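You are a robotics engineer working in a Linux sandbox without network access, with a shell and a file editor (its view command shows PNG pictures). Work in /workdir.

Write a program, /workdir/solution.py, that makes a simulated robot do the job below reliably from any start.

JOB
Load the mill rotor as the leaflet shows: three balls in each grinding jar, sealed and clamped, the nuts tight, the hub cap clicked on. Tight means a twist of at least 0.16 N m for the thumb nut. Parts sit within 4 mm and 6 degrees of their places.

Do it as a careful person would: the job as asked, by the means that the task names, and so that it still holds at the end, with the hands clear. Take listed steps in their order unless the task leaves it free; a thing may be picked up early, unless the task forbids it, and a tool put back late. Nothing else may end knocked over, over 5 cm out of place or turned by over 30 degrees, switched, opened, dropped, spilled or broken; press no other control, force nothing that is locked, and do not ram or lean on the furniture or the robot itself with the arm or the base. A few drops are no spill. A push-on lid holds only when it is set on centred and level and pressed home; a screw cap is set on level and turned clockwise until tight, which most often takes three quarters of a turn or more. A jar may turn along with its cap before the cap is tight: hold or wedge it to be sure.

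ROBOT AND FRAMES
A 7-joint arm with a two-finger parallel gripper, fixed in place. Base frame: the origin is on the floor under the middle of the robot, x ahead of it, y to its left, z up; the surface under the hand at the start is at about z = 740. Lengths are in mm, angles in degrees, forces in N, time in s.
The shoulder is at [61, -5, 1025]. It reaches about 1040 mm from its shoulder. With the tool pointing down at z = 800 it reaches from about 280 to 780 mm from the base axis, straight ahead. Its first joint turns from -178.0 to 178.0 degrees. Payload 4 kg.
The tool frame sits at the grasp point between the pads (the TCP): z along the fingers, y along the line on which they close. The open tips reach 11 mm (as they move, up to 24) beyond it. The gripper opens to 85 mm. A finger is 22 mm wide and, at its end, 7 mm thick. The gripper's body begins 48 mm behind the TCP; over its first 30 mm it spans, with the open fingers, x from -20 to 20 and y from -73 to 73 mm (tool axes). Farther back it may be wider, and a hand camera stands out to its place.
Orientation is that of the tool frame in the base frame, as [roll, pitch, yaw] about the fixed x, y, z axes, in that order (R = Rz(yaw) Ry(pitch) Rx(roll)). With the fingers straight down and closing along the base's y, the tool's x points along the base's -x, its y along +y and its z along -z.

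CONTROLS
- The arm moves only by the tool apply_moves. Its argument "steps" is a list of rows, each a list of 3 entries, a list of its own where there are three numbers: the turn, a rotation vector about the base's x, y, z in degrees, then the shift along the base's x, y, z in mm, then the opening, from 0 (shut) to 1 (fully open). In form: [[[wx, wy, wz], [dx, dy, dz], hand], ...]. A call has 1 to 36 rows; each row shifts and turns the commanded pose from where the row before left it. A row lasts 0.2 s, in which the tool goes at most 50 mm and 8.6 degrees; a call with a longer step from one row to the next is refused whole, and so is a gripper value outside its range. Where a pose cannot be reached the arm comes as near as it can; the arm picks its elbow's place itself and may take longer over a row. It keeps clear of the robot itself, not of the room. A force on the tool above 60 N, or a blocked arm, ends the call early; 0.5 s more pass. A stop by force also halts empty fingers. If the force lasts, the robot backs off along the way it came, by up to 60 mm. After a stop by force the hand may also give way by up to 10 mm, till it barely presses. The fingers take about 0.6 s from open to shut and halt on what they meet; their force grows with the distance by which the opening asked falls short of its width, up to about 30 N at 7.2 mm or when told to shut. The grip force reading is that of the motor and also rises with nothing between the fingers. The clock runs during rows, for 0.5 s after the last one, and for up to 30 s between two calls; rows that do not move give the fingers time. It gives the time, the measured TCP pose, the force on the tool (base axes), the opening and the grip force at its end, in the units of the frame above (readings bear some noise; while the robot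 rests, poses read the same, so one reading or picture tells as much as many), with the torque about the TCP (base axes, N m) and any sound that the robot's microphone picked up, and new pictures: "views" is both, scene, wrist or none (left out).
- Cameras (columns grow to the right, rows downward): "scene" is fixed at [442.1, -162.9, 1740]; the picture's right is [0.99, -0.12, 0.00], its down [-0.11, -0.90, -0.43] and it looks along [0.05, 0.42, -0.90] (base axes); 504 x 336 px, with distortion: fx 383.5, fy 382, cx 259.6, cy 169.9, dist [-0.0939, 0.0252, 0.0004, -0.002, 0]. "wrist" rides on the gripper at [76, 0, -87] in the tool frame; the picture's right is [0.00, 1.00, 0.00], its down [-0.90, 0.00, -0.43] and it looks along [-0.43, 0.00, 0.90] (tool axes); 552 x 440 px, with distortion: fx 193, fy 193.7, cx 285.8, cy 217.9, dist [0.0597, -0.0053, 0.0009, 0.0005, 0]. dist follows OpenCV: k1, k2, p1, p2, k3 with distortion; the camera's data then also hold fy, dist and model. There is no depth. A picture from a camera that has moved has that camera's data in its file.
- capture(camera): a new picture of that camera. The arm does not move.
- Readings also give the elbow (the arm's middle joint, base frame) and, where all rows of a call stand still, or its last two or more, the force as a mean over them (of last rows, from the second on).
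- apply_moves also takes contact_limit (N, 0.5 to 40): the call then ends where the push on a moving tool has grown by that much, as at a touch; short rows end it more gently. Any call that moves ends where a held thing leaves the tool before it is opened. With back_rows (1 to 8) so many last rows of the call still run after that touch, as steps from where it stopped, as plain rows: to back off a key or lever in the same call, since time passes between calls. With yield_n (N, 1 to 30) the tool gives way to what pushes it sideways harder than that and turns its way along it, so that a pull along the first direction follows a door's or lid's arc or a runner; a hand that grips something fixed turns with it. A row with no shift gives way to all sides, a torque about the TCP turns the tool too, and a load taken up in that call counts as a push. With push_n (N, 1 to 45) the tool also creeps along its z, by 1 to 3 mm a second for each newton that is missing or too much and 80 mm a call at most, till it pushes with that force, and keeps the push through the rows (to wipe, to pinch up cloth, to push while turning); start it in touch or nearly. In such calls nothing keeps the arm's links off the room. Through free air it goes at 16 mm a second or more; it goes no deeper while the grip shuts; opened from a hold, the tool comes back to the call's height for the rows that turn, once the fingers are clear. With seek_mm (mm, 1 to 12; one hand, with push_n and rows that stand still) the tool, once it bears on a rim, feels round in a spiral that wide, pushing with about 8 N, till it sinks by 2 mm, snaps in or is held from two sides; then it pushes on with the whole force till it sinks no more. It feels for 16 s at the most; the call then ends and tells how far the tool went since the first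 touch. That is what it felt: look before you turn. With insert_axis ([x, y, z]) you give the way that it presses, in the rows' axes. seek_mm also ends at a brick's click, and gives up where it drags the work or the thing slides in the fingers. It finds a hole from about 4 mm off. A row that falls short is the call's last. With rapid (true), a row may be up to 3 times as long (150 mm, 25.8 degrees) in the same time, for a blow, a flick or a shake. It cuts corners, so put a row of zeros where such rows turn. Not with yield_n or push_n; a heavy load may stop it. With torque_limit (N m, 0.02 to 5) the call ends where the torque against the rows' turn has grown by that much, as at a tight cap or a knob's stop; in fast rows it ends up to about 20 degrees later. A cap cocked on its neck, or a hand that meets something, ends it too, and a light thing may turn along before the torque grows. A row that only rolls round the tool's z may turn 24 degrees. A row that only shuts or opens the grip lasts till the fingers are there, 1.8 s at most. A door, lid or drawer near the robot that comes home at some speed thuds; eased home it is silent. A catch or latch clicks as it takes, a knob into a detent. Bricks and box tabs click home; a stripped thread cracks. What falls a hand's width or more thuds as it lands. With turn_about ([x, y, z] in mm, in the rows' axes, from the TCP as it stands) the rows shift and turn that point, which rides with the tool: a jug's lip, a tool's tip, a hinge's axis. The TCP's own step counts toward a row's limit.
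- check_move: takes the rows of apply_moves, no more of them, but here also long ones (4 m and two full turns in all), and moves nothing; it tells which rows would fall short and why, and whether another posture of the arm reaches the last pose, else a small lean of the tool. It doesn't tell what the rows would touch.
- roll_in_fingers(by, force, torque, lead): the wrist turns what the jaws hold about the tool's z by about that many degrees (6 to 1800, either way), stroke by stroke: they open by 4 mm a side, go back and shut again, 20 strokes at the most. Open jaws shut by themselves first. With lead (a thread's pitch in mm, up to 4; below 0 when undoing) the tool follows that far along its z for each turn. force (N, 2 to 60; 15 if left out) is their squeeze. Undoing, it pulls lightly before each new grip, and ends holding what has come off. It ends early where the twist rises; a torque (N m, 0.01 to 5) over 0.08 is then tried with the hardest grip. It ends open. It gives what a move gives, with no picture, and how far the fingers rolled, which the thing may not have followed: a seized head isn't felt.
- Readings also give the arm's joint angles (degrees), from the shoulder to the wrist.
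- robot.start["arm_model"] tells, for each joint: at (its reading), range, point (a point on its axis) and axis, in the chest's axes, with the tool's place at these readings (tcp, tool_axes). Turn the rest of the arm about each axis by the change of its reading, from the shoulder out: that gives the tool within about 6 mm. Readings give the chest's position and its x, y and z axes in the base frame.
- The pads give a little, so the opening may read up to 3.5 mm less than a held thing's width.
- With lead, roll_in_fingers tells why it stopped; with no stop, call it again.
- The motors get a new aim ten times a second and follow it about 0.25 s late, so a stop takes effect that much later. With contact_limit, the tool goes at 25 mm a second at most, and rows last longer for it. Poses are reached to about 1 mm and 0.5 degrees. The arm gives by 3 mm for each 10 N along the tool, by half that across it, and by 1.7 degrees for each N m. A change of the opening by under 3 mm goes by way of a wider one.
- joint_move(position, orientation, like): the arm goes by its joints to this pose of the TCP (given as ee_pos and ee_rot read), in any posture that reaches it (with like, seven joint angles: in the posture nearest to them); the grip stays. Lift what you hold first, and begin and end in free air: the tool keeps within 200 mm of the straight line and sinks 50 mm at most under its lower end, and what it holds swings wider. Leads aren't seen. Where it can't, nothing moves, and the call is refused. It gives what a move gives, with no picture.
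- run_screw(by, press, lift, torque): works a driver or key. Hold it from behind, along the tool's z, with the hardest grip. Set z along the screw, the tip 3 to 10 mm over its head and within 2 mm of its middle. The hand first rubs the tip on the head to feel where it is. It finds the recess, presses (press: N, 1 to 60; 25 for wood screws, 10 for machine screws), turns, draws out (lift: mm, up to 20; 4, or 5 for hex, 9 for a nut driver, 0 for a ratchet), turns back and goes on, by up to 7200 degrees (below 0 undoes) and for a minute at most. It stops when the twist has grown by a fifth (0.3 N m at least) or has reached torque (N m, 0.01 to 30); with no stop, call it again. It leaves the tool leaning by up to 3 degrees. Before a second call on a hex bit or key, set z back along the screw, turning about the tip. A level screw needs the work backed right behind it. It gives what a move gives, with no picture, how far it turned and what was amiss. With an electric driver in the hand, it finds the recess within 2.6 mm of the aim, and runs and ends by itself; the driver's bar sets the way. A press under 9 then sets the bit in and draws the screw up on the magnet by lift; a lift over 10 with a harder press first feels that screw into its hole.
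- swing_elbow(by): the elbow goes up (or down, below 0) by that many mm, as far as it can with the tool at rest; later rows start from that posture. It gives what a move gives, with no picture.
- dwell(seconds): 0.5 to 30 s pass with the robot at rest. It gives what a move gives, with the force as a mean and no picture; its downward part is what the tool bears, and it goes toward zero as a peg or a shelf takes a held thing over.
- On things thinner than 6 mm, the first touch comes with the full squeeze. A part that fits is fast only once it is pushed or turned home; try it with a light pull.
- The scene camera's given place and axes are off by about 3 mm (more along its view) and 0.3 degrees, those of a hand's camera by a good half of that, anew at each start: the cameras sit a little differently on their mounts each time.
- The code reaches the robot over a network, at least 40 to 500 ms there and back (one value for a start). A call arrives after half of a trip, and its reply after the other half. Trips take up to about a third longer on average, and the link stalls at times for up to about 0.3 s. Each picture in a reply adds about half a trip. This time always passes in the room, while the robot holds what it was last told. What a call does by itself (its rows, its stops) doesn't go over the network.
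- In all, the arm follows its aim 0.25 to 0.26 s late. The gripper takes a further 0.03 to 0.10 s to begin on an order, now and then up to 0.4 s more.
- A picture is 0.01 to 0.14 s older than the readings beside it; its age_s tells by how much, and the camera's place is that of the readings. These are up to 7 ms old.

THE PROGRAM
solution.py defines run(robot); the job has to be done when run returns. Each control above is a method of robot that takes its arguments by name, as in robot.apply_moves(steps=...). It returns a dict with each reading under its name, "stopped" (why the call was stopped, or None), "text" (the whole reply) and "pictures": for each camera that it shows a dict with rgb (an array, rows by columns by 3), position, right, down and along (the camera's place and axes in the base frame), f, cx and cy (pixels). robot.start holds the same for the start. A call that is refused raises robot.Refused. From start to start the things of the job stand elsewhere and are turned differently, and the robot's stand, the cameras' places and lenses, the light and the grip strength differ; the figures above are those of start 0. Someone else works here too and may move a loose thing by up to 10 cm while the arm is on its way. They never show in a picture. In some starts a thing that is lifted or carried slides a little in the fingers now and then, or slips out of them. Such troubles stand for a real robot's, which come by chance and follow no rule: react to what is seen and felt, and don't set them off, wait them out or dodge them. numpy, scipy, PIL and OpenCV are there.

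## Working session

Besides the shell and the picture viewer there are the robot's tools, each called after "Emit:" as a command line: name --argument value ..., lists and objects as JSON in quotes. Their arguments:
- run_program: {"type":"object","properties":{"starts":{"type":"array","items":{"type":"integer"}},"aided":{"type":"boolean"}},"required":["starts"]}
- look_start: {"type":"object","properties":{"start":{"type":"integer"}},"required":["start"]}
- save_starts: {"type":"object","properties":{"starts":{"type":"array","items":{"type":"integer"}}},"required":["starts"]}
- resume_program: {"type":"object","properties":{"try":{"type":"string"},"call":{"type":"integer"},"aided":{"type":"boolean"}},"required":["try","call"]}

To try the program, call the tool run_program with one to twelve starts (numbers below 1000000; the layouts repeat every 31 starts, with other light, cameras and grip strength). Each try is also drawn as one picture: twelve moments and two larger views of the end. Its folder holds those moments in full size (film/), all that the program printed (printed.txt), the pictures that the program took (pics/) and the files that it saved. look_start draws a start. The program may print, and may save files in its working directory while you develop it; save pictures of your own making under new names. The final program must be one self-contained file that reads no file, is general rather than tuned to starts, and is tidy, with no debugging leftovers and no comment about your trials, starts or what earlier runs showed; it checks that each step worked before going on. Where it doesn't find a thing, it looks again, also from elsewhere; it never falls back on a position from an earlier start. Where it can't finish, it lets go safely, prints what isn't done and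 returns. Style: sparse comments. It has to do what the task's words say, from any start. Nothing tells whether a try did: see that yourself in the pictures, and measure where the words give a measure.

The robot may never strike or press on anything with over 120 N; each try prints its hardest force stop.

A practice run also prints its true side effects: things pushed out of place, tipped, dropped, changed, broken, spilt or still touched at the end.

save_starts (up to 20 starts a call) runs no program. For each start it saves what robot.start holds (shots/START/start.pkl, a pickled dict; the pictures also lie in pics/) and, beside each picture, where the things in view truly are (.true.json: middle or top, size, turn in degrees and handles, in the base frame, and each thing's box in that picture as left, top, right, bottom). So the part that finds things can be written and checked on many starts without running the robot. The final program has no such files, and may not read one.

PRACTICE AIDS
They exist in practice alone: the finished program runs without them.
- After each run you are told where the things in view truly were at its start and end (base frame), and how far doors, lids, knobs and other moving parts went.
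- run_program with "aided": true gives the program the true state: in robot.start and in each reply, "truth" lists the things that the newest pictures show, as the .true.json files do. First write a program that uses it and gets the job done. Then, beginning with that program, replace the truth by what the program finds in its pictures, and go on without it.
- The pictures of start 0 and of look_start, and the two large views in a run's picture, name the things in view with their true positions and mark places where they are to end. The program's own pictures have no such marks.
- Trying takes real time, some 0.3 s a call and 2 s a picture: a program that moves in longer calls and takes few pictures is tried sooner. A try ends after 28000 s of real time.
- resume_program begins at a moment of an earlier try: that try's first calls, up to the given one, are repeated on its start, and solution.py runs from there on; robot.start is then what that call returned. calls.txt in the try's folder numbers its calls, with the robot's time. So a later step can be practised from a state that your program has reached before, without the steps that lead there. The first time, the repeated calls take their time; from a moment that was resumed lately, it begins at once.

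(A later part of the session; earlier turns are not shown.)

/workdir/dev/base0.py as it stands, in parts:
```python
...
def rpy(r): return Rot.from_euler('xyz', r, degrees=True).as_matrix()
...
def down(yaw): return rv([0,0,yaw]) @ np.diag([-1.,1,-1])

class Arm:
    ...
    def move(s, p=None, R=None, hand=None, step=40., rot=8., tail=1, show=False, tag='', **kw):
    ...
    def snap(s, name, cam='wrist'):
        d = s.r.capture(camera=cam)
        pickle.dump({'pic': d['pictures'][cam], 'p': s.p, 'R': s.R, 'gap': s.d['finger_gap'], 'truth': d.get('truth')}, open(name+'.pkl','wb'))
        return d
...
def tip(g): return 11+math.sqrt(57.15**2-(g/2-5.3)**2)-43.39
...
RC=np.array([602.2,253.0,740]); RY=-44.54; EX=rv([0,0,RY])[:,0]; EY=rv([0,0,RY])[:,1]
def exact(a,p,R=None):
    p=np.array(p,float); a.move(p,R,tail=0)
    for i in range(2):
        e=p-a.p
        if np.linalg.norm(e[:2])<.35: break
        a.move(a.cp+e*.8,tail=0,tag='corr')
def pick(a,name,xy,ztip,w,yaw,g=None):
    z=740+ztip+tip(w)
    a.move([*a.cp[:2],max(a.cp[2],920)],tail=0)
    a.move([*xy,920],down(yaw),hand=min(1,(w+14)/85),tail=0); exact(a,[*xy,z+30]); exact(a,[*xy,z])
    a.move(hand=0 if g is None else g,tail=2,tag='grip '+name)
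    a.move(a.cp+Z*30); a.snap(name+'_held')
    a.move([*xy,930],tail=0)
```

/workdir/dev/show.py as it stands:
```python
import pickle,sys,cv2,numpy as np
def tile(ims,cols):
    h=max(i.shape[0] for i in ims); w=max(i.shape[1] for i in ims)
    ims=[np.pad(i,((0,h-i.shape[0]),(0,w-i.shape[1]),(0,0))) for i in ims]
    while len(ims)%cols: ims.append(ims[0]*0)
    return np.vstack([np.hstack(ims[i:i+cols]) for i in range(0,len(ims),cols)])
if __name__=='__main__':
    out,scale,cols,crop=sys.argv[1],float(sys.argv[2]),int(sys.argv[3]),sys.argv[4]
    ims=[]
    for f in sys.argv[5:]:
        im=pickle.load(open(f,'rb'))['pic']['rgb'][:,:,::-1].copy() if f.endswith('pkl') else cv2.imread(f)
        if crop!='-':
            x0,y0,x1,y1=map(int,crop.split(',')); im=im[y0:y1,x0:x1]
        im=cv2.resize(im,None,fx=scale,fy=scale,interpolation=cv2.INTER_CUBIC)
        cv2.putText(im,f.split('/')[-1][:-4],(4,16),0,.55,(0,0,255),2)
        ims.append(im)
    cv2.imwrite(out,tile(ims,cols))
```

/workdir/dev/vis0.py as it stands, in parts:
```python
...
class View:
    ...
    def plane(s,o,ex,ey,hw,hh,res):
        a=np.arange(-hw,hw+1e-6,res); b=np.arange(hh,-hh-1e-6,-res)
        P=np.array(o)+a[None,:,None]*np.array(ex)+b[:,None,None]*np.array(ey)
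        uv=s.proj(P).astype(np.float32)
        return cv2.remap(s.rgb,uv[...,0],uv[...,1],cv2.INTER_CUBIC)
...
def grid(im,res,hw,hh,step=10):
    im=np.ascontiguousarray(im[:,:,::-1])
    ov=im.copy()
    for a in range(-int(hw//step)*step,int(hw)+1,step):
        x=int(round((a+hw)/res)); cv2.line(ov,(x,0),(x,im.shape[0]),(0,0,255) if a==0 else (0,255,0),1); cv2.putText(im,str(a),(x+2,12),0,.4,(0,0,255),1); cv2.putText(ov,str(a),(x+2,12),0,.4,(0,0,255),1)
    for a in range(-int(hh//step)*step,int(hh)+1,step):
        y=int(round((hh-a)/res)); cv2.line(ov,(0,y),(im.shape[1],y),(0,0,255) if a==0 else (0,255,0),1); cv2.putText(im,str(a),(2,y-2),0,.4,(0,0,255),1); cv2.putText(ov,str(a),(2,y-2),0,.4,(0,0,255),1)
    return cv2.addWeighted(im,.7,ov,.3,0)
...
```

View /workdir/v/a.png

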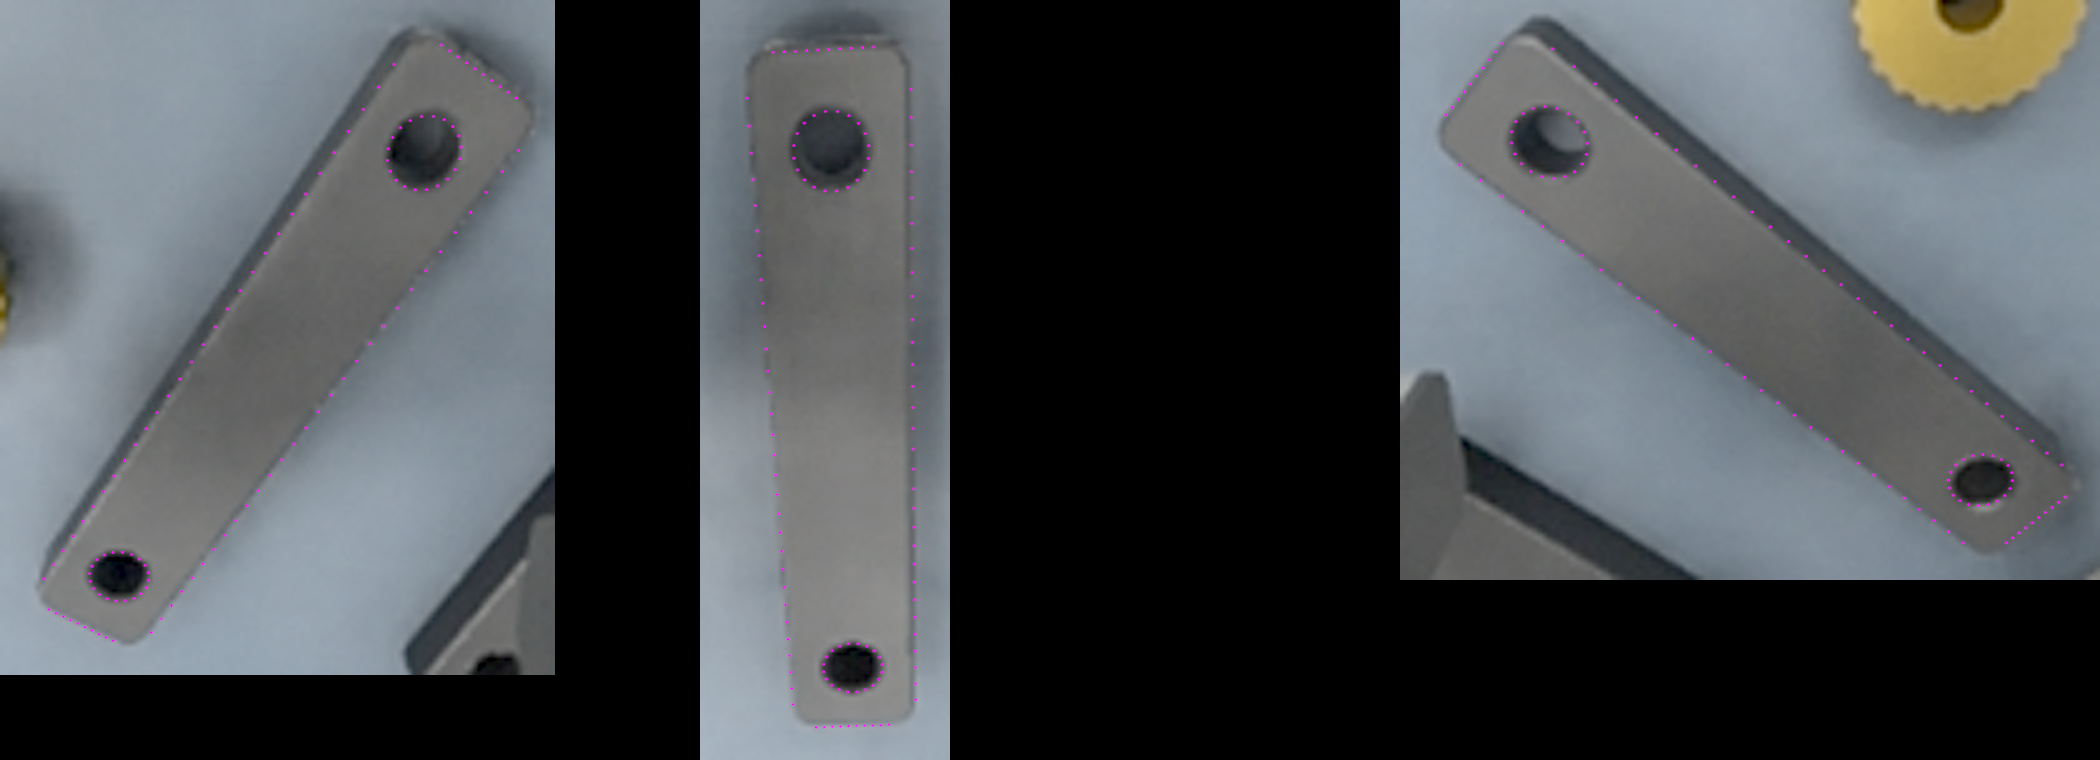

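Emit:
run_program --starts '[0]' --aided true

```text
start 0: the program ran to its end; ended at 122 s after 85 calls; force stops 0; side effects: none; picture: runs/006_start0/film.png
truly, at the start (base frame, mm): mill rotor middle [604.0, 254.0, 798.0], turned -45.0 degrees; grinding jar middle [502.0, 368.0, 767.0], turned -32.0 degrees; grinding ball middle [462.0, 182.0, 756.0], turned 24.0 degrees; grinding ball middle [627.0, -37.0, 748.0], turned -100.0 degrees; grinding ball middle [396.0, 170.0, 748.0], turned 114.0 degrees; seal ring middle [318.0, 293.0, 758.0], turned 45.0 degrees; grinding jar lid middle [427.0, 421.0, 751.0], turned 151.0 degrees; clamp bar middle [773.0, 158.0, 746.0], turned -42.0 degrees; grinding jar middle [476.0, 488.0, 767.0], turned 153.0 degrees; grinding ball middle [275.0, 240.0, 748.0], turned -86.0 degrees; grinding ball middle [375.0, 124.0, 748.0], turned 78.0 degrees; grinding ball middle [698.0, 74.0, 748.0], turned 172.0 degrees; seal ring middle [376.0, 236.0, 758.0], turned 45.0 degrees; grinding jar lid middle [429.0, 299.0, 751.0], turned -60.0 degrees; clamp bar middle [835.0, 127.0, 746.0], turned -39.0 degrees; hub cap middle [536.0, -2.0, 749.0], turned -54.0 degrees
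truly, at the end (base frame, mm): mill rotor middle [604.0, 254.0, 798.0], turned -45.0 degrees; grinding jar middle [562.0, 295.0, 791.0], turned -31.0 degrees; grinding ball middle [462.0, 182.0, 756.0], turned 24.0 degrees; grinding ball middle [627.0, -37.0, 748.0], turned -100.0 degrees; grinding ball middle [396.0, 170.0, 748.0], turned 114.0 degrees; seal ring middle [318.0, 293.0, 758.0], turned 45.0 degrees; grinding jar lid middle [427.0, 421.0, 751.0], turned 151.0 degrees; clamp bar middle [773.0, 158.0, 746.0], turned -42.0 degrees; grinding jar middle [501.0, 397.0, 767.0], turned 148.0 degrees; grinding ball middle [275.0, 240.0, 748.0], turned -86.0 degrees; grinding ball middle [375.0, 124.0, 748.0], turned 78.0 degrees; grinding ball middle [698.0, 74.0, 748.0], turned 172.0 degrees; seal ring middle [376.0, 236.0, 758.0], turned 45.0 degrees; grinding jar lid middle [429.0, 299.0, 751.0], turned -60.0 degrees; clamp bar middle [835.0, 127.0, 746.0], turned -39.0 degrees; hub cap middle [604.0, 254.0, 789.0], turned -54.0 degrees
```

```bash
cd /workdir && R=runs/006_start0; sed -n 3,16p $R/log.txt | cut -c1-250; grep -E "^(touch|grip|cap|jar|sound|stopped|heard)|click" $R/log.txt | sed -E 's/ \[[-0-9., ]{30,}\]//' | cut -c1-330;  python3 dev/show.py v/a.png 2 4 185,130,390,330 $R/{cap_held,cap_over,cap_touch,cap_done,jar0_held,jar0_over,jar0_done,jar1_held}.pkl
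```

```text
time_s: 8.3
ee_pos: [566.1, 134.8, 764.2]
ee_rot: [179.3, -2.7, 45.4]
ft_force: [-0.5, 0.2, 1.2]
ft_torque: [0.03, -0.08, 0.0]
finger_gap: 85.3
gripper_force: 0.0
joint angles: [15.0, 46.7, 1.1, 93.2, -2.6, 37.5, 33.2]
elbow: [357.6, 72.8, 1315.3]
joints allow a turn about the tool's z of: [260.0, -190.0]
chest position: [-0.0, 0.0, 1024.9]
chest axes: [[1.0, 0.0, 0.0], [0.0, 1.0, 0.0], [0.0, 0.0, 1.0]]
stopped in row 5: the force on the tool changed by as much as was asked; the commanded pose now lies on the row's line, as far along as the tool got
touch 85 751.0 [560. 130. 747.] err [ 6.1  4.8 17.2] [ 1.42 -2.4   0.38] stopped in row 5: the force on the tool changed by as much as was asked; the commanded pose now lies on the row's line, as far along as the tool got 8.3 [15.0, 46.7, 1.1, 93.2, 
gripper_force: 0.0
stopped in row 5: the force on the tool changed by as much as was asked; the commanded pose now lies on the row's line, as far along as the tool got
touch 85 751.0 [560. 130. 747.] err [ 6.1  4.8 17.2] [ 1.42 -2.4   0.38] stopped in row 5: the force on the tool changed by as much as was asked; the commanded pose now lies on the row's line, as far along as the tool got 8.3 F [-0.5, 0.2, 1.2] [0.03, -0.08, 0.0] g 85.3 0.0 {}
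touch 52 760.9 [560.  130.  756.9] err [0.8 1.1 9.9] [-0.14 -0.14  0.09] stopped in row 6: the force on the tool changed by as much as was asked; the commanded pose now lies on the row's line, as far along as the tool got 13.2 F [0.9, -0.5, 1.3] [0.08, -0.12, -0.03] g 52.3 0.0 {}
touch 28 764.1 [560.  130.  760.1] err [-0.5 -0.4  7.7] [-0.    0.14 -0.1 ] stopped in row 5: the force on the tool changed by as much as was asked; the commanded pose now lies on the row's line, as far along as the tool got 17.8 F [0.6, -0.3, 0.5] [0.03, -0.05, -0.04] g 27.9 0.1 {}
touch 0 764.5 [560.  130.  760.5] err [ 0.3 -0.7  7. ] [-0.07 -0.07  0.1 ] stopped in row 5: the force on the tool changed by as much as was asked; the commanded pose now lies on the row's line, as far along as the tool got 22.4 F [-1.1, 0.6, 0.8] [-0.01, -0.04, 0.04] g 0.0 21.8 {}
grip cap [534.6  -2.  767.6] err [-0.3 -0.3 -0.6] [ 0.14  0.42 -0.3 ] None 37.7 F [-0.4, 0.1, 0.2] [0.0, 0.03, 0.06] g 23.7 29.6 {}
gripper_force: 30.1
stopped in row 17: the force on the tool changed by as much as was asked; the commanded pose now lies on the row's line, as far along as the tool got
cap down [602.8 252.8 801.7] err [-0.2  0.6  6.8] [-0.07  0.35 -0.36] stopped in row 17: the force on the tool changed by as much as was asked; the commanded pose now lies on the row's line, as far along as the tool got 51.2 F [-1.3, 0.2, 1.0] [-0.02, 0.03, -0.01] g 23.7 30.1 {}
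gripper_force: 29.7
cap press [602.6 253.4 807.3] err [-0.5 -0.5  1.1] [ 0.  -0.  -0.1] None 52.8 F [0.0, -0.7, 2.4] [-0.02, 0.01, 0.01] g 23.7 29.7 {}
gripper_force: 29.6
cap press [602.6 253.4 806.1] err [-0.4 -0.5  2.3] [0. 0. 0.] None 54.0 F [-0.5, 0.4, 3.8] [0.04, -0.01, 0.05] g 23.7 29.6 {}
gripper_force: 30.6
cap press [602.6 253.4 804.9] err [-0.3 -0.4  3.4] [ 0.07 -0.07  0.  ] None 55.2 F [-0.6, -0.1, 5.6] [-0.01, 0.01, 0.01] g 23.7 30.6 {}
gripper_force: 29.6
cap press [602.6 253.4 803.7] err [ 0.2 -0.1  4.5] [ 0.07 -0.07  0.  ] None 56.4 F [-0.5, -1.0, 8.0] [-0.01, 0.03, 0.01] g 23.7 29.6 {}
gripper_force: 29.7
cap press [602.6 253.4 802.5] err [ 0.5 -0.1  5.6] [ 0.07 -0.07  0.  ] None 57.6 F [-2.0, -2.3, 9.8] [-0.03, 0.04, 0.04] g 23.7 29.7 {}
gripper_force: 30.1
heard: snap
cap press [602.6 253.4 801.3] err [ 0.  -0.5  5.9] [ 0.  -0.  -0.1] None 58.8 F [-3.0, -2.0, 9.9] [-0.03, 0.07, 0.02] g 23.7 30.1 {'heard': 'snap'}
gripper_force: 29.8
cap press [602.6 253.4 800.1] err [ 0.  -0.5  7. ] [-0.07 -0.07  0.  ] None 60.0 F [-4.1, -2.7, 12.3] [-0.06, 0.06, 0.03] g 23.7 29.8 {}
gripper_force: 29.7
cap press [602.6 253.4 798.9] err [ 0.  -0.5  8.2] [ 0.07 -0.07  0.  ] None 61.2 F [-3.7, -2.2, 12.6] [-0.03, 0.08, 0.06] g 23.7 29.7 {}
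grip jar0 [500.3 368.9 786.8] err [-0.  -0.7  0.2] [ 0.07 -0.07 -0.  ] None 77.4 F [1.9, -0.1, -0.1] [0.01, -0.01, -0.03] g 50.2 29.6 {}
gripper_force: 29.1
stopped in row 10: the force on the tool changed by as much as was asked; the commanded pose now lies on the row's line, as far along as the tool got
jar down 808.9 [560.2 294.8 805. ] err [ 0.3 -0.9  9.6] [-0.   -0.    0.14] stopped in row 10: the force on the tool changed by as much as was asked; the commanded pose now lies on the row's line, as far along as the tool got 89.9 F [1.1, -0.1, -2.9] [0.03, -0.03, 0.03] g 50.2 29.1 {}
grip jar1 [474.8 486.4 787.4] err [0.3 0.4 0.3] [-0.07 -0.07 -0.  ] None 104.9 F [-0.1, -0.2, 0.2] [0.01, 0.04, 0.01] g 0.0 24.4 {}
gripper_force: 24.5
jar down 808.9 [643.5 212.3 804.9] err [-1.2  0.2 -0.1] [ 0.14  0.   -0.16] None 117.7 F [-0.1, -0.2, -1.0] [-0.01, -0.01, -0.01] g 0.0 24.5 {}
```

View /workdir/v/a.png

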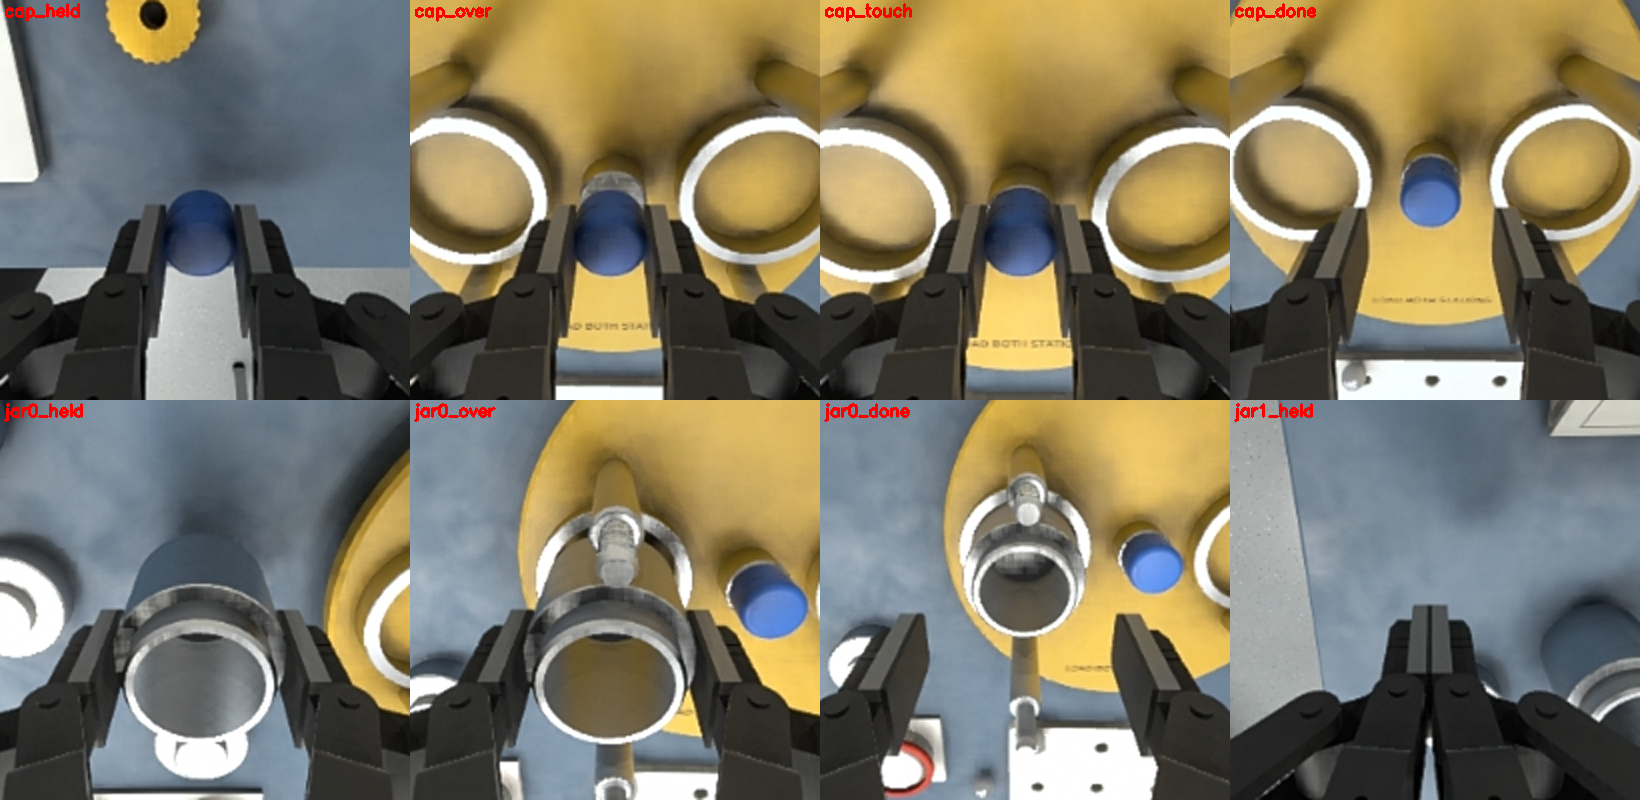

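```bash
cd /workdir && R=runs/006_start0; ls $R/film; head -2 $R/log.txt; grep -B1 -E "^time_s" $R/log.txt | head -1;  sed -n 17,27p $R/log.txt | cut -c1-200;  python3 dev/show.py v/a.png 4 2 200,130,360,290 $R/film/0{1,2}*.png
```

```text
00_0s.png
01_13s.png
02_26s.png
03_38s.png
04_51s.png
05_61s.png
06_67s.png
07_79s.png
08_90s.png
09_102s.png
10_118s.png
11_122s.png
 [560. 130. 900.] err [-1.1  1.2 -1. ] [-0.07  0.21 -0.  ] None 4.3 [15.5, 35.6, 1.5, 84.6, -1.0, 60.0, 31.2] F [-0.5, -0.2, -0.7] [0.0, 0.02, 0.0] g 85.3 0.0 {}
 [560. 130. 755.] err [5.7 4.8 9.5] [ 1.28 -1.98  0.29] None 6.5 [15.1, 46.8, 1.3, 92.6, -2.7, 38.3, 33.1] F [2.9, 3.5, 15.5] [0.51, -0.53, 0.03] g 85.3 0.0 {}
 [560. 130. 755.] err [5.7 4.8 9.5] [ 1.28 -1.98  0.29] None 6.5 [15.1, 46.8, 1.3, 92.6, -2.7, 38.3, 33.1] F [2.9, 3.5, 15.5] [0.51, -0.53, 0.03] g 85.3 0.0 {}
 [566.1 134.8 779.2] err [-0.2  0.2 -0.7] [-0.14  0.14 -0.1 ] None 9.5 [15.2, 45.3, 1.2, 92.5, -2.4, 39.7, 32.9] F [0.1, 0.7, 0.3] [0.01, -0.03, -0.02] g 85.3 0.0 {}
 [560.  130.  764.9] err [0.9 1.6 1.8] [0. 0. 0.] None 11.1 [14.7, 45.9, 1.0, 94.3, -2.5, 37.1, 33.2] F [0.7, 1.6, 3.4] [0.04, -0.02, -0.02] g 52.3 0.1 {}
touch 52 760.9 [560.  130.  756.9] err [0.8 1.1 9.9] [-0.14 -0.14  0.09] stopped in row 6: the force on the tool changed by as much as was asked; the commanded pose now lies on the row's line, as far 
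 [560.8 131.1 781.8] err [ 0.1 -1.4 -1. ] [-0.07  0.21  0.  ] None 14.4 [14.7, 44.5, 1.1, 94.0, -2.2, 39.0, 33.2] F [-0.3, -0.3, -0.4] [0.01, 0.01, 0.01] g 52.0 0.1 {}
 [560.  130.  768.1] err [-0.7 -0.6 -0.2] [ 0.07  0.21 -0.09] None 16.0 [14.5, 45.6, 0.9, 94.7, -2.2, 37.1, 33.2] F [0.7, 0.4, 1.1] [0.06, -0.01, -0.02] g 27.9 0.0 {}
touch 28 764.1 [560.  130.  760.1] err [-0.5 -0.4  7.7] [-0.    0.14 -0.1 ] stopped in row 5: the force on the tool changed by as much as was asked; the commanded pose now lies on the row's line, as f
 [559.5 129.6 782.8] err [-1.2 -0.7  0. ] [-0.07  0.07  0.1 ] None 19.0 [14.6, 44.0, 0.9, 94.5, -2.0, 39.0, 33.1] F [-0.2, 0.4, 1.3] [-0.04, 0.03, -0.02] g 27.9 0.1 {}
 [560.  130.  768.5] err [-1.  -0.8 -0.5] [-0.07 -0.07  0.1 ] None 20.6 [14.5, 45.6, 0.8, 94.8, -2.0, 37.0, 33.1] F [0.8, 0.7, 1.1] [0.01, -0.01, 0.01] g 0.0 23.0 {}
touch 0 764.5 [560.  130.  760.5] err [ 0.3 -0.7  7. ] [-0.07 -0.07  0.1 ] stopped in row 5: the force on the tool changed by as much as was asked; the commanded pose now lies on the row's line, as fa
 [560.3 129.3 782.5] err [-0.7  0.  -0.7] [-0.    0.14  0.  ] None 23.6 [14.5, 44.2, 0.8, 94.2, -1.9, 39.0, 33.0] F [-0.8, -0.5, 0.5] [-0.01, -0.02, -0.02] g 0.0 22.5 {}
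 [560.3 129.3 920. ] err [-0.8 -0.6 -2.8] [-0.    0.14  0.  ] None 26.0 [14.3, 32.7, 0.5, 86.4, -1.1, 58.4, 32.2] F [-0.5, -0.2, 0.2] [0.01, 0.02, 0.0] g 0.0 23.1 {}
```

View /workdir/v/a.png

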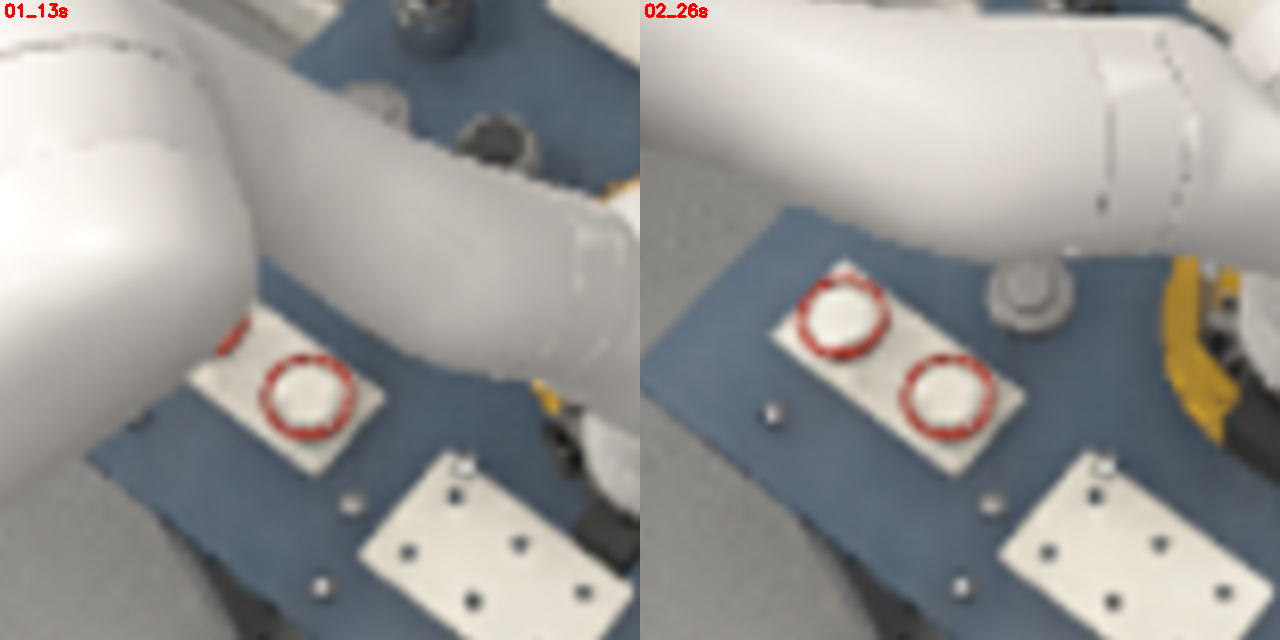

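```bash
cd /workdir && cat > /tmp/a.py <<'EOF'
import sys,os; sys.path.insert(0,'dev')
from vis0 import *; from show import tile
from base0 import rpy
ims=[]
for s,pl in ((9,'x'),(17,'x'),(14,'x'),(21,'y')):
    d=pickle.load(open(f'shots/{s}/start.pkl','rb')); pickle.dump({'pic':d['pictures']['scene']},open('/tmp/v.pkl','wb'))
    v=View('/tmp/v.pkl'); R=rpy(d['ee_rot']); p=np.array(d['ee_pos'])
    print(s,((v.C-p)@R).round())
    ims.append(grid(v.plane(p-R[:,2]*130,R[:,0 if pl=='x' else 1],-R[:,2],140,170,.5),.5,140,170,20))
cv2.imwrite('v/a.png',(255*(tile(ims,2)/255)**.7).astype(np.uint8))
EOF
python3 /tmp/a.py
```

```text
9 [-437. -474. -372.]
17 [-137. -857. -415.]
14 [-370. -665. -464.]
21 [ 521.   54. -310.]
```

View /workdir/v/a.png

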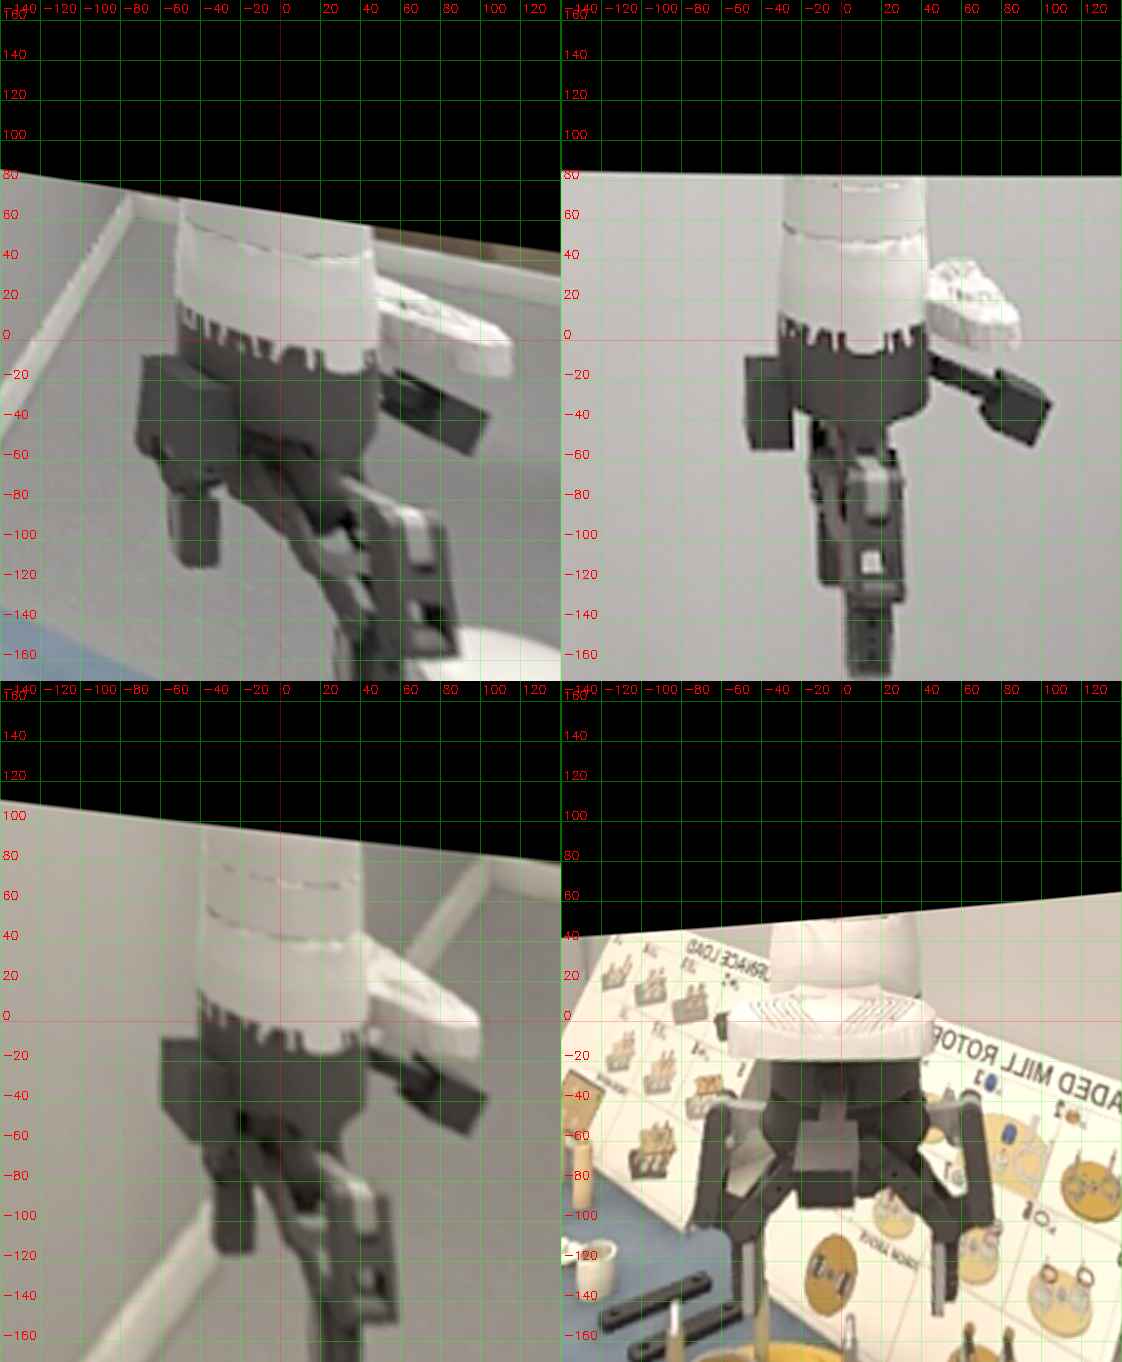

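```bash
cd /workdir && tail -3 runs/006_start0/calls.txt; cat dev/base0.py > solution.py; cat >> solution.py <<'EOF'
def put(a,name,c,ztip,w,gap,over=12,lim=5,yaw=None):
    a.move([*c[:2],930],down(RY-90)); z=740+ztip+tip(w)
    exact(a,[*c[:2],z+over]); a.snap(f'{name}_over')
    a.move(a.cp-Z*(over+4),step=1.5,tail=0,contact_limit=lim,tag=f'{name} down {z:.1f}')
    a.move(a.cp-Z*3,tag=f'{name} press'); a.move(a.cp-Z*3,tag=f'{name} press'); a.snap(f'{name}_in'); a.move(a.cp+Z*5)
    a.move(hand=gap/85,tag='open'); a.move(a.cp+Z*45); a.snap(f'{name}_done')
def run(robot):
    a = Arm(robot)
    a.move(a.cp+Z*80); a.move([560,60,920], down(-135)); a.move([610,30,900])
    for g in (85,52,28,0):
        a.move([590,-10,740+tip(g)+6],down(-90) if 0 else down(-45),hand=g/85,tail=3) if 0 else a.move([400,360,900],down(-135),hand=g/85,tail=2)
        a.move([365,365,740+tip(g)+6],down(-45),hand=g/85,tail=2) if 0 else a.move([368,372,740+tip(g)+6],hand=g/85,tail=2)
        a.move(a.cp-Z*10,step=.5,tail=0,contact_limit=3,tag=f'touch {g} {740+tip(g):.1f}')
        a.move(a.cp-Z*3,tag='touch more')
        a.move(a.cp+Z*15)
    pick(a,'jar1',(499.8,396.5),26,52,-135)
    put(a,'jar1',RC+58*EX,24+26,52,62,over=20)
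    for k,(xy,z) in enumerate((((394.8,169),2),((373.8,123),2),((625.3,-38),2))):
        pick(a,f'ball{k}',xy,z,16,-135)
        c=RC-58*EX
        a.move([*c[:2],930],down(RY-90)); exact(a,[*c[:2],740+79+3+tip(16)]); a.snap(f'ball{k}_over')
        a.move(hand=24/85,tag='ball drop'); a.move(a.cp+Z*20);  a.snap(f'ball{k}_done')
    a.move(a.cp+Z*30,hand=1); a.move(a.cp-EY*65);  a.snap('balls')
    for k,(xy,s) in enumerate((((374.9,234.7),-1),((317,292),1))):
        pick(a,f'ring{k}',xy,14.5,54,-45-90*0)
        put(a,f'ring{k}',RC+s*58*EX,68-1.5,54,64,over=18,lim=3)
    for k,(xy,s) in enumerate((((427.9,298.2),-1),((426,420.3),1))):
        pick(a,f'lid{k}',xy,3 if k==0 else 15.5,53 if k==0 else 27,-135)
        put(a,f'lid{k}',RC+s*58*EX,73+(3 if k==0 else 15.5),53 if k==0 else 27,63 if k==0 else 37)
    pick(a,'bar0',(771.2,157.1),2,22,-42.05-90)
    a.move([700,150,930])
    put(a,'bar0',RC-58*EX,96+2,22,32,over=26)
    a.snap('scene','scene')
EOF
sed -i 's/a.move(\[\*a.cp\[:2\],max(a.cp\[2\],920)\],tail=0)/a.move([*a.cp[:2],max(a.cp[2],900)],tail=0)/; s/a.move(\[\*xy,920\],down(yaw)/a.move([*xy,900 if xy[0]<740 else 830],down(yaw)/; s/    a.move(\[\*xy,930\],tail=0)/    a.move([min(xy[0],700),xy[1],910],tail=0)/' solution.py
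```

```text
83 120.9 s apply_moves
84 121.2 s capture
85 121.6 s capture
```

Emit:
resume_program --try "runs/006_start0" --call 84

```text
start 0: the program ran to its end; ended at 443 s after 233 calls; force stops 0; side effects: none; picture: runs/007_start0/film.png
truly, at the start (base frame, mm): mill rotor middle [604.0, 254.0, 798.0], turned -45.0 degrees; grinding jar middle [502.0, 368.0, 767.0], turned -32.0 degrees; grinding ball middle [462.0, 182.0, 756.0], turned 24.0 degrees; grinding ball middle [627.0, -37.0, 748.0], turned -100.0 degrees; grinding ball middle [396.0, 170.0, 748.0], turned 114.0 degrees; seal ring middle [318.0, 293.0, 758.0], turned 45.0 degrees; grinding jar lid middle [427.0, 421.0, 751.0], turned 151.0 degrees; clamp bar middle [773.0, 158.0, 746.0], turned -42.0 degrees; grinding jar middle [476.0, 488.0, 767.0], turned 153.0 degrees; grinding ball middle [275.0, 240.0, 748.0], turned -86.0 degrees; grinding ball middle [375.0, 124.0, 748.0], turned 78.0 degrees; grinding ball middle [698.0, 74.0, 748.0], turned 172.0 degrees; seal ring middle [376.0, 236.0, 758.0], turned 45.0 degrees; grinding jar lid middle [429.0, 299.0, 751.0], turned -60.0 degrees; clamp bar middle [835.0, 127.0, 746.0], turned -39.0 degrees; hub cap middle [536.0, -2.0, 749.0], turned -54.0 degrees
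truly, at the end (base frame, mm): mill rotor middle [604.0, 254.0, 798.0], turned -45.0 degrees; grinding jar middle [562.0, 294.0, 791.0], turned -31.0 degrees; grinding ball middle [463.0, 185.0, 756.0], turned 23.0 degrees; seal ring middle [645.0, 213.0, 810.0], turned -44.0 degrees; grinding jar lid middle [644.0, 215.0, 824.0], turned 149.0 degrees; clamp bar middle [563.0, 294.0, 841.0], turned -44.0 degrees; grinding jar middle [644.0, 214.0, 791.0], turned 150.0 degrees; grinding ball middle [275.0, 240.0, 748.0], turned -86.0 degrees; grinding ball middle [698.0, 74.0, 748.0], turned 172.0 degrees; seal ring middle [562.0, 294.0, 810.0], turned -45.0 degrees; grinding jar lid middle [422.0, 299.0, 751.0], turned -52.0 degrees; clamp bar middle [835.0, 127.0, 746.0], turned -39.0 degrees; hub cap middle [604.0, 254.0, 789.0], turned -54.0 degrees; thumb nut middle [668.0, 29.0, 748.0], turned -119.0 degrees; thumb nut middle [571.0, 54.0, 748.0], turned 30.0 degrees; thumb nut middle [641.0, 93.0, 748.0], turned -141.0 degrees
```

```bash
cd /workdir && R=runs/007_start0; sed -i 's/stopped in row \([0-9]*\): the force on the tool changed by as much as was asked; the commanded pose now lies on the row.s line, as far along as the tool got/CONTACT\1/' $R/log.txt; grep -E "^(touch|grip|cap|jar|ball|ring|lid|bar|open)|stopped|heard" $R/log.txt | sed -E 's/ \[[-0-9., ]{30,}\]//' | cut -c1-230;  python3 dev/show.py v/a.png 2 5 195,130,380,310 $R/{ball0_held,ball0_over,ball0_done,ball2_done,ring0_held,ring0_over,ring0_in,ring0_done,lid0_held,lid1_held,lid1_over,lid1_in,lid1_done,bar0_held,bar0_over,bar0_in,bar0_done}.pkl
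```

```text
touch 85 751.0 [368. 372. 747.] err [ 0.9 -1.   3.8] [0.  0.  0.3] CONTACT13 136.5 F [0.4, 0.2, -0.4] [0.0, 0.01, -0.02] g 84.9 0.0 {}
touch more [368.9 371.  747.8] err [0.1 0.1 2.9] [ 0.07 -0.07 -0.1 ] None 137.7 F [-0.2, -1.5, 5.3] [-0.08, 0.01, -0.02] g 84.9 0.0 {}
touch 52 760.9 [368.  372.  756.9] err [-0.4 -0.8  3.6] [ 0.07 -0.07 -0.2 ] CONTACT18 147.3 F [0.3, 0.2, 0.6] [0.0, -0.02, 0.0] g 52.7 0.1 {}
touch more [367.6 371.2 757.5] err [0.1 0.2 2.9] [0. 0. 0.] None 148.6 F [-2.0, -0.7, 5.8] [-0.12, 0.03, 0.01] g 52.7 0.3 {}
touch 28 764.1 [368.  372.  760.1] err [0.1 0.3 3.5] [-0.  -0.   0.2] CONTACT17 158.1 F [0.0, -0.6, 0.1] [-0.05, 0.02, -0.02] g 28.2 0.1 {}
touch more [368.1 372.3 760.6] err [0.2 0.  3. ] [0. 0. 0.] None 159.3 F [-1.0, -1.1, 7.4] [-0.04, 0.05, 0.0] g 28.2 0.1 {}
touch 0 764.5 [368.  372.  760.5] err [ 0.  -0.4  3.5] [-0.  -0.   0.2] CONTACT19 169.2 F [-0.1, 0.5, 2.0] [0.0, -0.01, 0.02] g 0.0 21.9 {}
touch more [368.  371.6 761. ] err [0.1 0.1 2.9] [0. 0. 0.] None 170.3 F [-1.0, -1.0, 5.4] [-0.07, 0.04, 0.0] g 0.0 21.8 {}
grip jar1 [500.1 395.6 787.1] err [ 0.1  0.7 -0.3] [-0.   -0.14 -0.2 ] None 184.6 F [1.3, -0.4, 0.2] [0.0, 0.02, 0.03] g 50.7 29.7 {}
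jar1 down 810.9 [642.6 212.6 808. ] err [0.8 0.3 5.8] [-0.   -0.   -0.16] CONTACT14 197.5 F [-0.5, 0.5, -4.3] [0.01, 0.05, 0.0] g 50.1 28.9 {}
jar1 press [643.4 212.9 810.8] err [-0.1  0.   0.9] [0. 0. 0.] None 198.7 F [-0.5, -0.4, -4.8] [-0.01, 0.01, -0.01] g 50.1 29.8 {}
jar1 press [643.4 212.9 807.8] err [0.1 0.3 3.4] [-0.07  0.07 -0.  ] None 199.9 F [-1.5, 0.1, 0.9] [-0.12, 0.05, -0.01] g 50.1 29.2 {}
open [643.4 212.9 812.8] err [0.1 0.5 1.4] [0. 0. 0.] None 203.1 F [0.6, -0.4, -1.2] [0.0, -0.01, 0.0] g 62.1 0.1 {}
grip ball0 [395.7 170.4 760.8] err [ 1.5 -1.3  5.4] [-0.   -0.57 -0.2 ] None 217.4 F [0.9, -2.7, 11.1] [-0.14, -0.18, -0.04] g 16.0 29.5 {}
ball drop [560.  292.6 847.2] err [ 0.7 -0.   0.3] [0.07 0.07 0.04] None 228.3 F [-1.6, -0.1, 0.4] [-0.01, -0.03, 0.02] g 23.9 0.1 {}
grip ball1 [373.9 124.1 765.7] err [ 0.1 -1.1  0.3] [ 0.21 -0.07  0.1 ] None 240.3 F [-0.2, -0.4, -0.1] [0.0, 0.01, -0.02] g 16.1 30.1 {}
ball drop [560.6 293.8 846.9] err [ 0.  -0.5  0.4] [0.07 0.07 0.04] None 250.9 F [-0.1, 0.0, 0.0] [0.02, 0.03, -0.03] g 24.0 0.0 {}
grip ball2 [625.2 -37.  766.2] err [ 0.7 -0.4  1.3] [-0.07  0.07 -0.  ] None 264.3 F [0.4, 0.1, 0.1] [0.0, 0.02, -0.02] g 16.0 29.5 {}
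ball drop [561.8 294.1 846.9] err [-1.  -0.5  0.4] [-0.07  0.07  0.04] None 275.4 F [0.2, 0.0, -0.2] [0.0, -0.01, 0.02] g 23.6 0.0 {}
grip ring0 [375.1 234.2 774.2] err [-0.7 -0.   1.2] [-0.14 -0.14 -0.  ] None 293.0 F [0.3, 0.7, -0.1] [-0.01, -0.03, -0.01] g 53.9 29.8 {}
ring0 down 827.0 [562.  293.7 822.1] err [-0.3  0.1 15.8] [-0.07 -0.21  0.14] CONTACT7 305.9 F [-1.1, 0.3, -1.0] [-0.01, 0.01, -0.01] g 53.9 29.7 {}
ring0 press [561.7 293.8 834.9] err [ 0.2  0.3 -0.2] [0. 0. 0.] None 307.1 F [-0.5, 0.4, 0.2] [0.01, 0.0, -0.03] g 53.9 29.7 {}
ring0 press [561.7 293.8 831.9] err [-0.6  0.1  0.3] [-0.  -0.  -0.1] None 308.3 F [1.0, 0.8, 0.8] [0.04, -0.04, 0.03] g 53.9 29.7 {}
open [561.7 293.8 836.9] err [-0.6 -0.9  1. ] [-0.  -0.  -0.1] None 311.4 F [0.4, -0.5, -0.1] [0.0, -0.05, 0.0] g 63.9 0.0 {}
grip ring1 [317.8 293.2 774.7] err [-0.5 -1.7  0.4] [-0.07 -0.21 -0.3 ] None 325.6 F [-0.1, 1.0, -0.6] [0.01, 0.01, 0.0] g 54.2 29.6 {}
ring1 down 827.0 [644.6 213.4 820.9] err [-0.2 -0.6  6.1] [ 0.21  0.21 -0.16] CONTACT14 339.5 F [-0.2, -0.4, 0.6] [0.02, 0.02, 0.0] g 54.2 29.4 {}
ring1 press [644.4 212.8 824. ] err [0.1 0.2 2.9] [0.14 0.   0.1 ] None 340.8 F [-1.0, -0.5, 3.8] [0.06, 0.08, 0.01] g 54.2 29.9 {}
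ring1 press [644.4 212.8 821. ] err [0.3 0.2 5.8] [0.42 0.   0.1 ] None 341.9 F [-1.3, -0.5, 7.2] [0.14, 0.2, 0.08] g 54.2 29.5 {}
open [644.4 212.8 826. ] err [-1.  -0.5  0.3] [ 0.07 -0.07 -0.  ] None 345.0 F [-0.1, 0.2, 0.6] [0.02, 0.03, 0.0] g 64.0 0.1 {}
grip lid0 [427.7 297.6 764.5] err [-0.3  0.1  0.2] [-0.14 -0.    0.1 ] None 357.1 F [-0.3, 0.0, 0.0] [-0.01, -0.07, 0.0] g 51.4 29.4 {}
 [427.9 298.2 910. ] err [-0.7 -2.2  1.9] [-0.35  0.07  0.2 ] stopped in row 3: the held thing left the tool; the commanded pose is now the measured one 361.1 F [-0.1, -0.1, -0.3] [-0.01, 0.0, -0.04] g 0.2 19.7 {}
lid0 down 836.7 [560.4 294.1 832.7] err [-0.5  0.2 -0.8] [ 0.14  0.14 -0.16] None 370.0 F [-0.9, -0.1, 0.1] [0.02, 0.02, 0.01] g 0.2 19.6 {}
lid0 press [560.4 294.1 829.7] err [-0.8  0.3 -0. ] [ 0.14  0.14 -0.16] None 371.2 F [0.4, 0.3, -0.2] [-0.01, 0.04, 0.01] g 0.2 19.9 {}
lid0 press [560.4 294.1 826.7] err [-0.5  0.1 -0.6] [ 0.14  0.14 -0.16] None 372.4 F [-0.3, -1.2, -0.3] [0.01, -0.01, 0.02] g 0.2 19.5 {}
open [560.4 294.1 831.7] err [-0.5 -0.2  1.5] [ 0.28  0.   -0.26] None 376.4 F [1.2, 0.5, 0.2] [0.01, -0.01, 0.0] g 63.8 0.2 {}
grip lid1 [425.1 420.3 780.1] err [ 0.6  0.1 -0.5] [ 0.28 -0.   -0.1 ] None 389.1 F [0.2, 0.1, 0.2] [0.02, 0.03, -0.01] g 27.7 30.1 {}
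lid1 down 852.7 [643.  214.5 848.4] err [-0.8 -0.4  4.7] [ 0.    0.   -0.16] CONTACT11 401.8 F [0.8, -0.5, 0.2] [0.06, 0.01, -0.02] g 27.7 29.3 {}
lid1 press [642.2 214.1 850.1] err [0.1 0.  2.9] [0.07 0.07 0.1 ] None 403.1 F [-1.5, -1.6, 4.4] [0.01, 0.13, 0.0] g 27.7 30.4 {}
lid1 press [642.2 214.1 847.1] err [0.1 0.  5.9] [0.14 0.   0.1 ] None 404.2 F [-2.2, -1.2, 6.7] [0.05, 0.14, 0.03] g 27.7 29.8 {}
open [642.2 214.1 852.1] err [0.1 0.  0.9] [0. 0. 0.] None 408.1 F [0.5, 0.1, -0.4] [0.01, 0.01, 0.01] g 36.6 0.1 {}
grip bar0 [771.2 157.1 766.5] err [ 0.   0.1 -0.4] [-0.07 -0.07  0.15] None 418.9 F [0.2, 0.2, 1.2] [-0.02, 0.02, -0.02] g 22.0 29.9 {}
bar0 down 862.5 [561.6 292.4 859.5] err [-0.2  0.2  2. ] [ 0.   -0.14  0.14] CONTACT20 434.9 F [0.1, 0.9, -1.0] [-0.02, 0.02, 0.0] g 22.0 29.9 {}
bar0 press [561.4 292.6 858.5] err [0.1 0.2 2.9] [0. 0. 0.] None 436.1 F [0.0, -1.3, 4.2] [-0.14, 0.17, -0.02] g 22.0 29.4 {}
bar0 press [561.4 292.6 855.5] err [0.2 0.2 5.9] [0. 0. 0.] None 437.3 F [-1.6, -0.4, 8.4] [-0.15, 0.17, 0.01] g 22.0 29.9 {}
open [561.4 292.6 860.5] err [0.2 0.2 0.8] [0. 0. 0.] None 440.7 F [0.4, -0.4, 0.1] [0.0, -0.01, -0.01] g 32.1 0.1 {}
```

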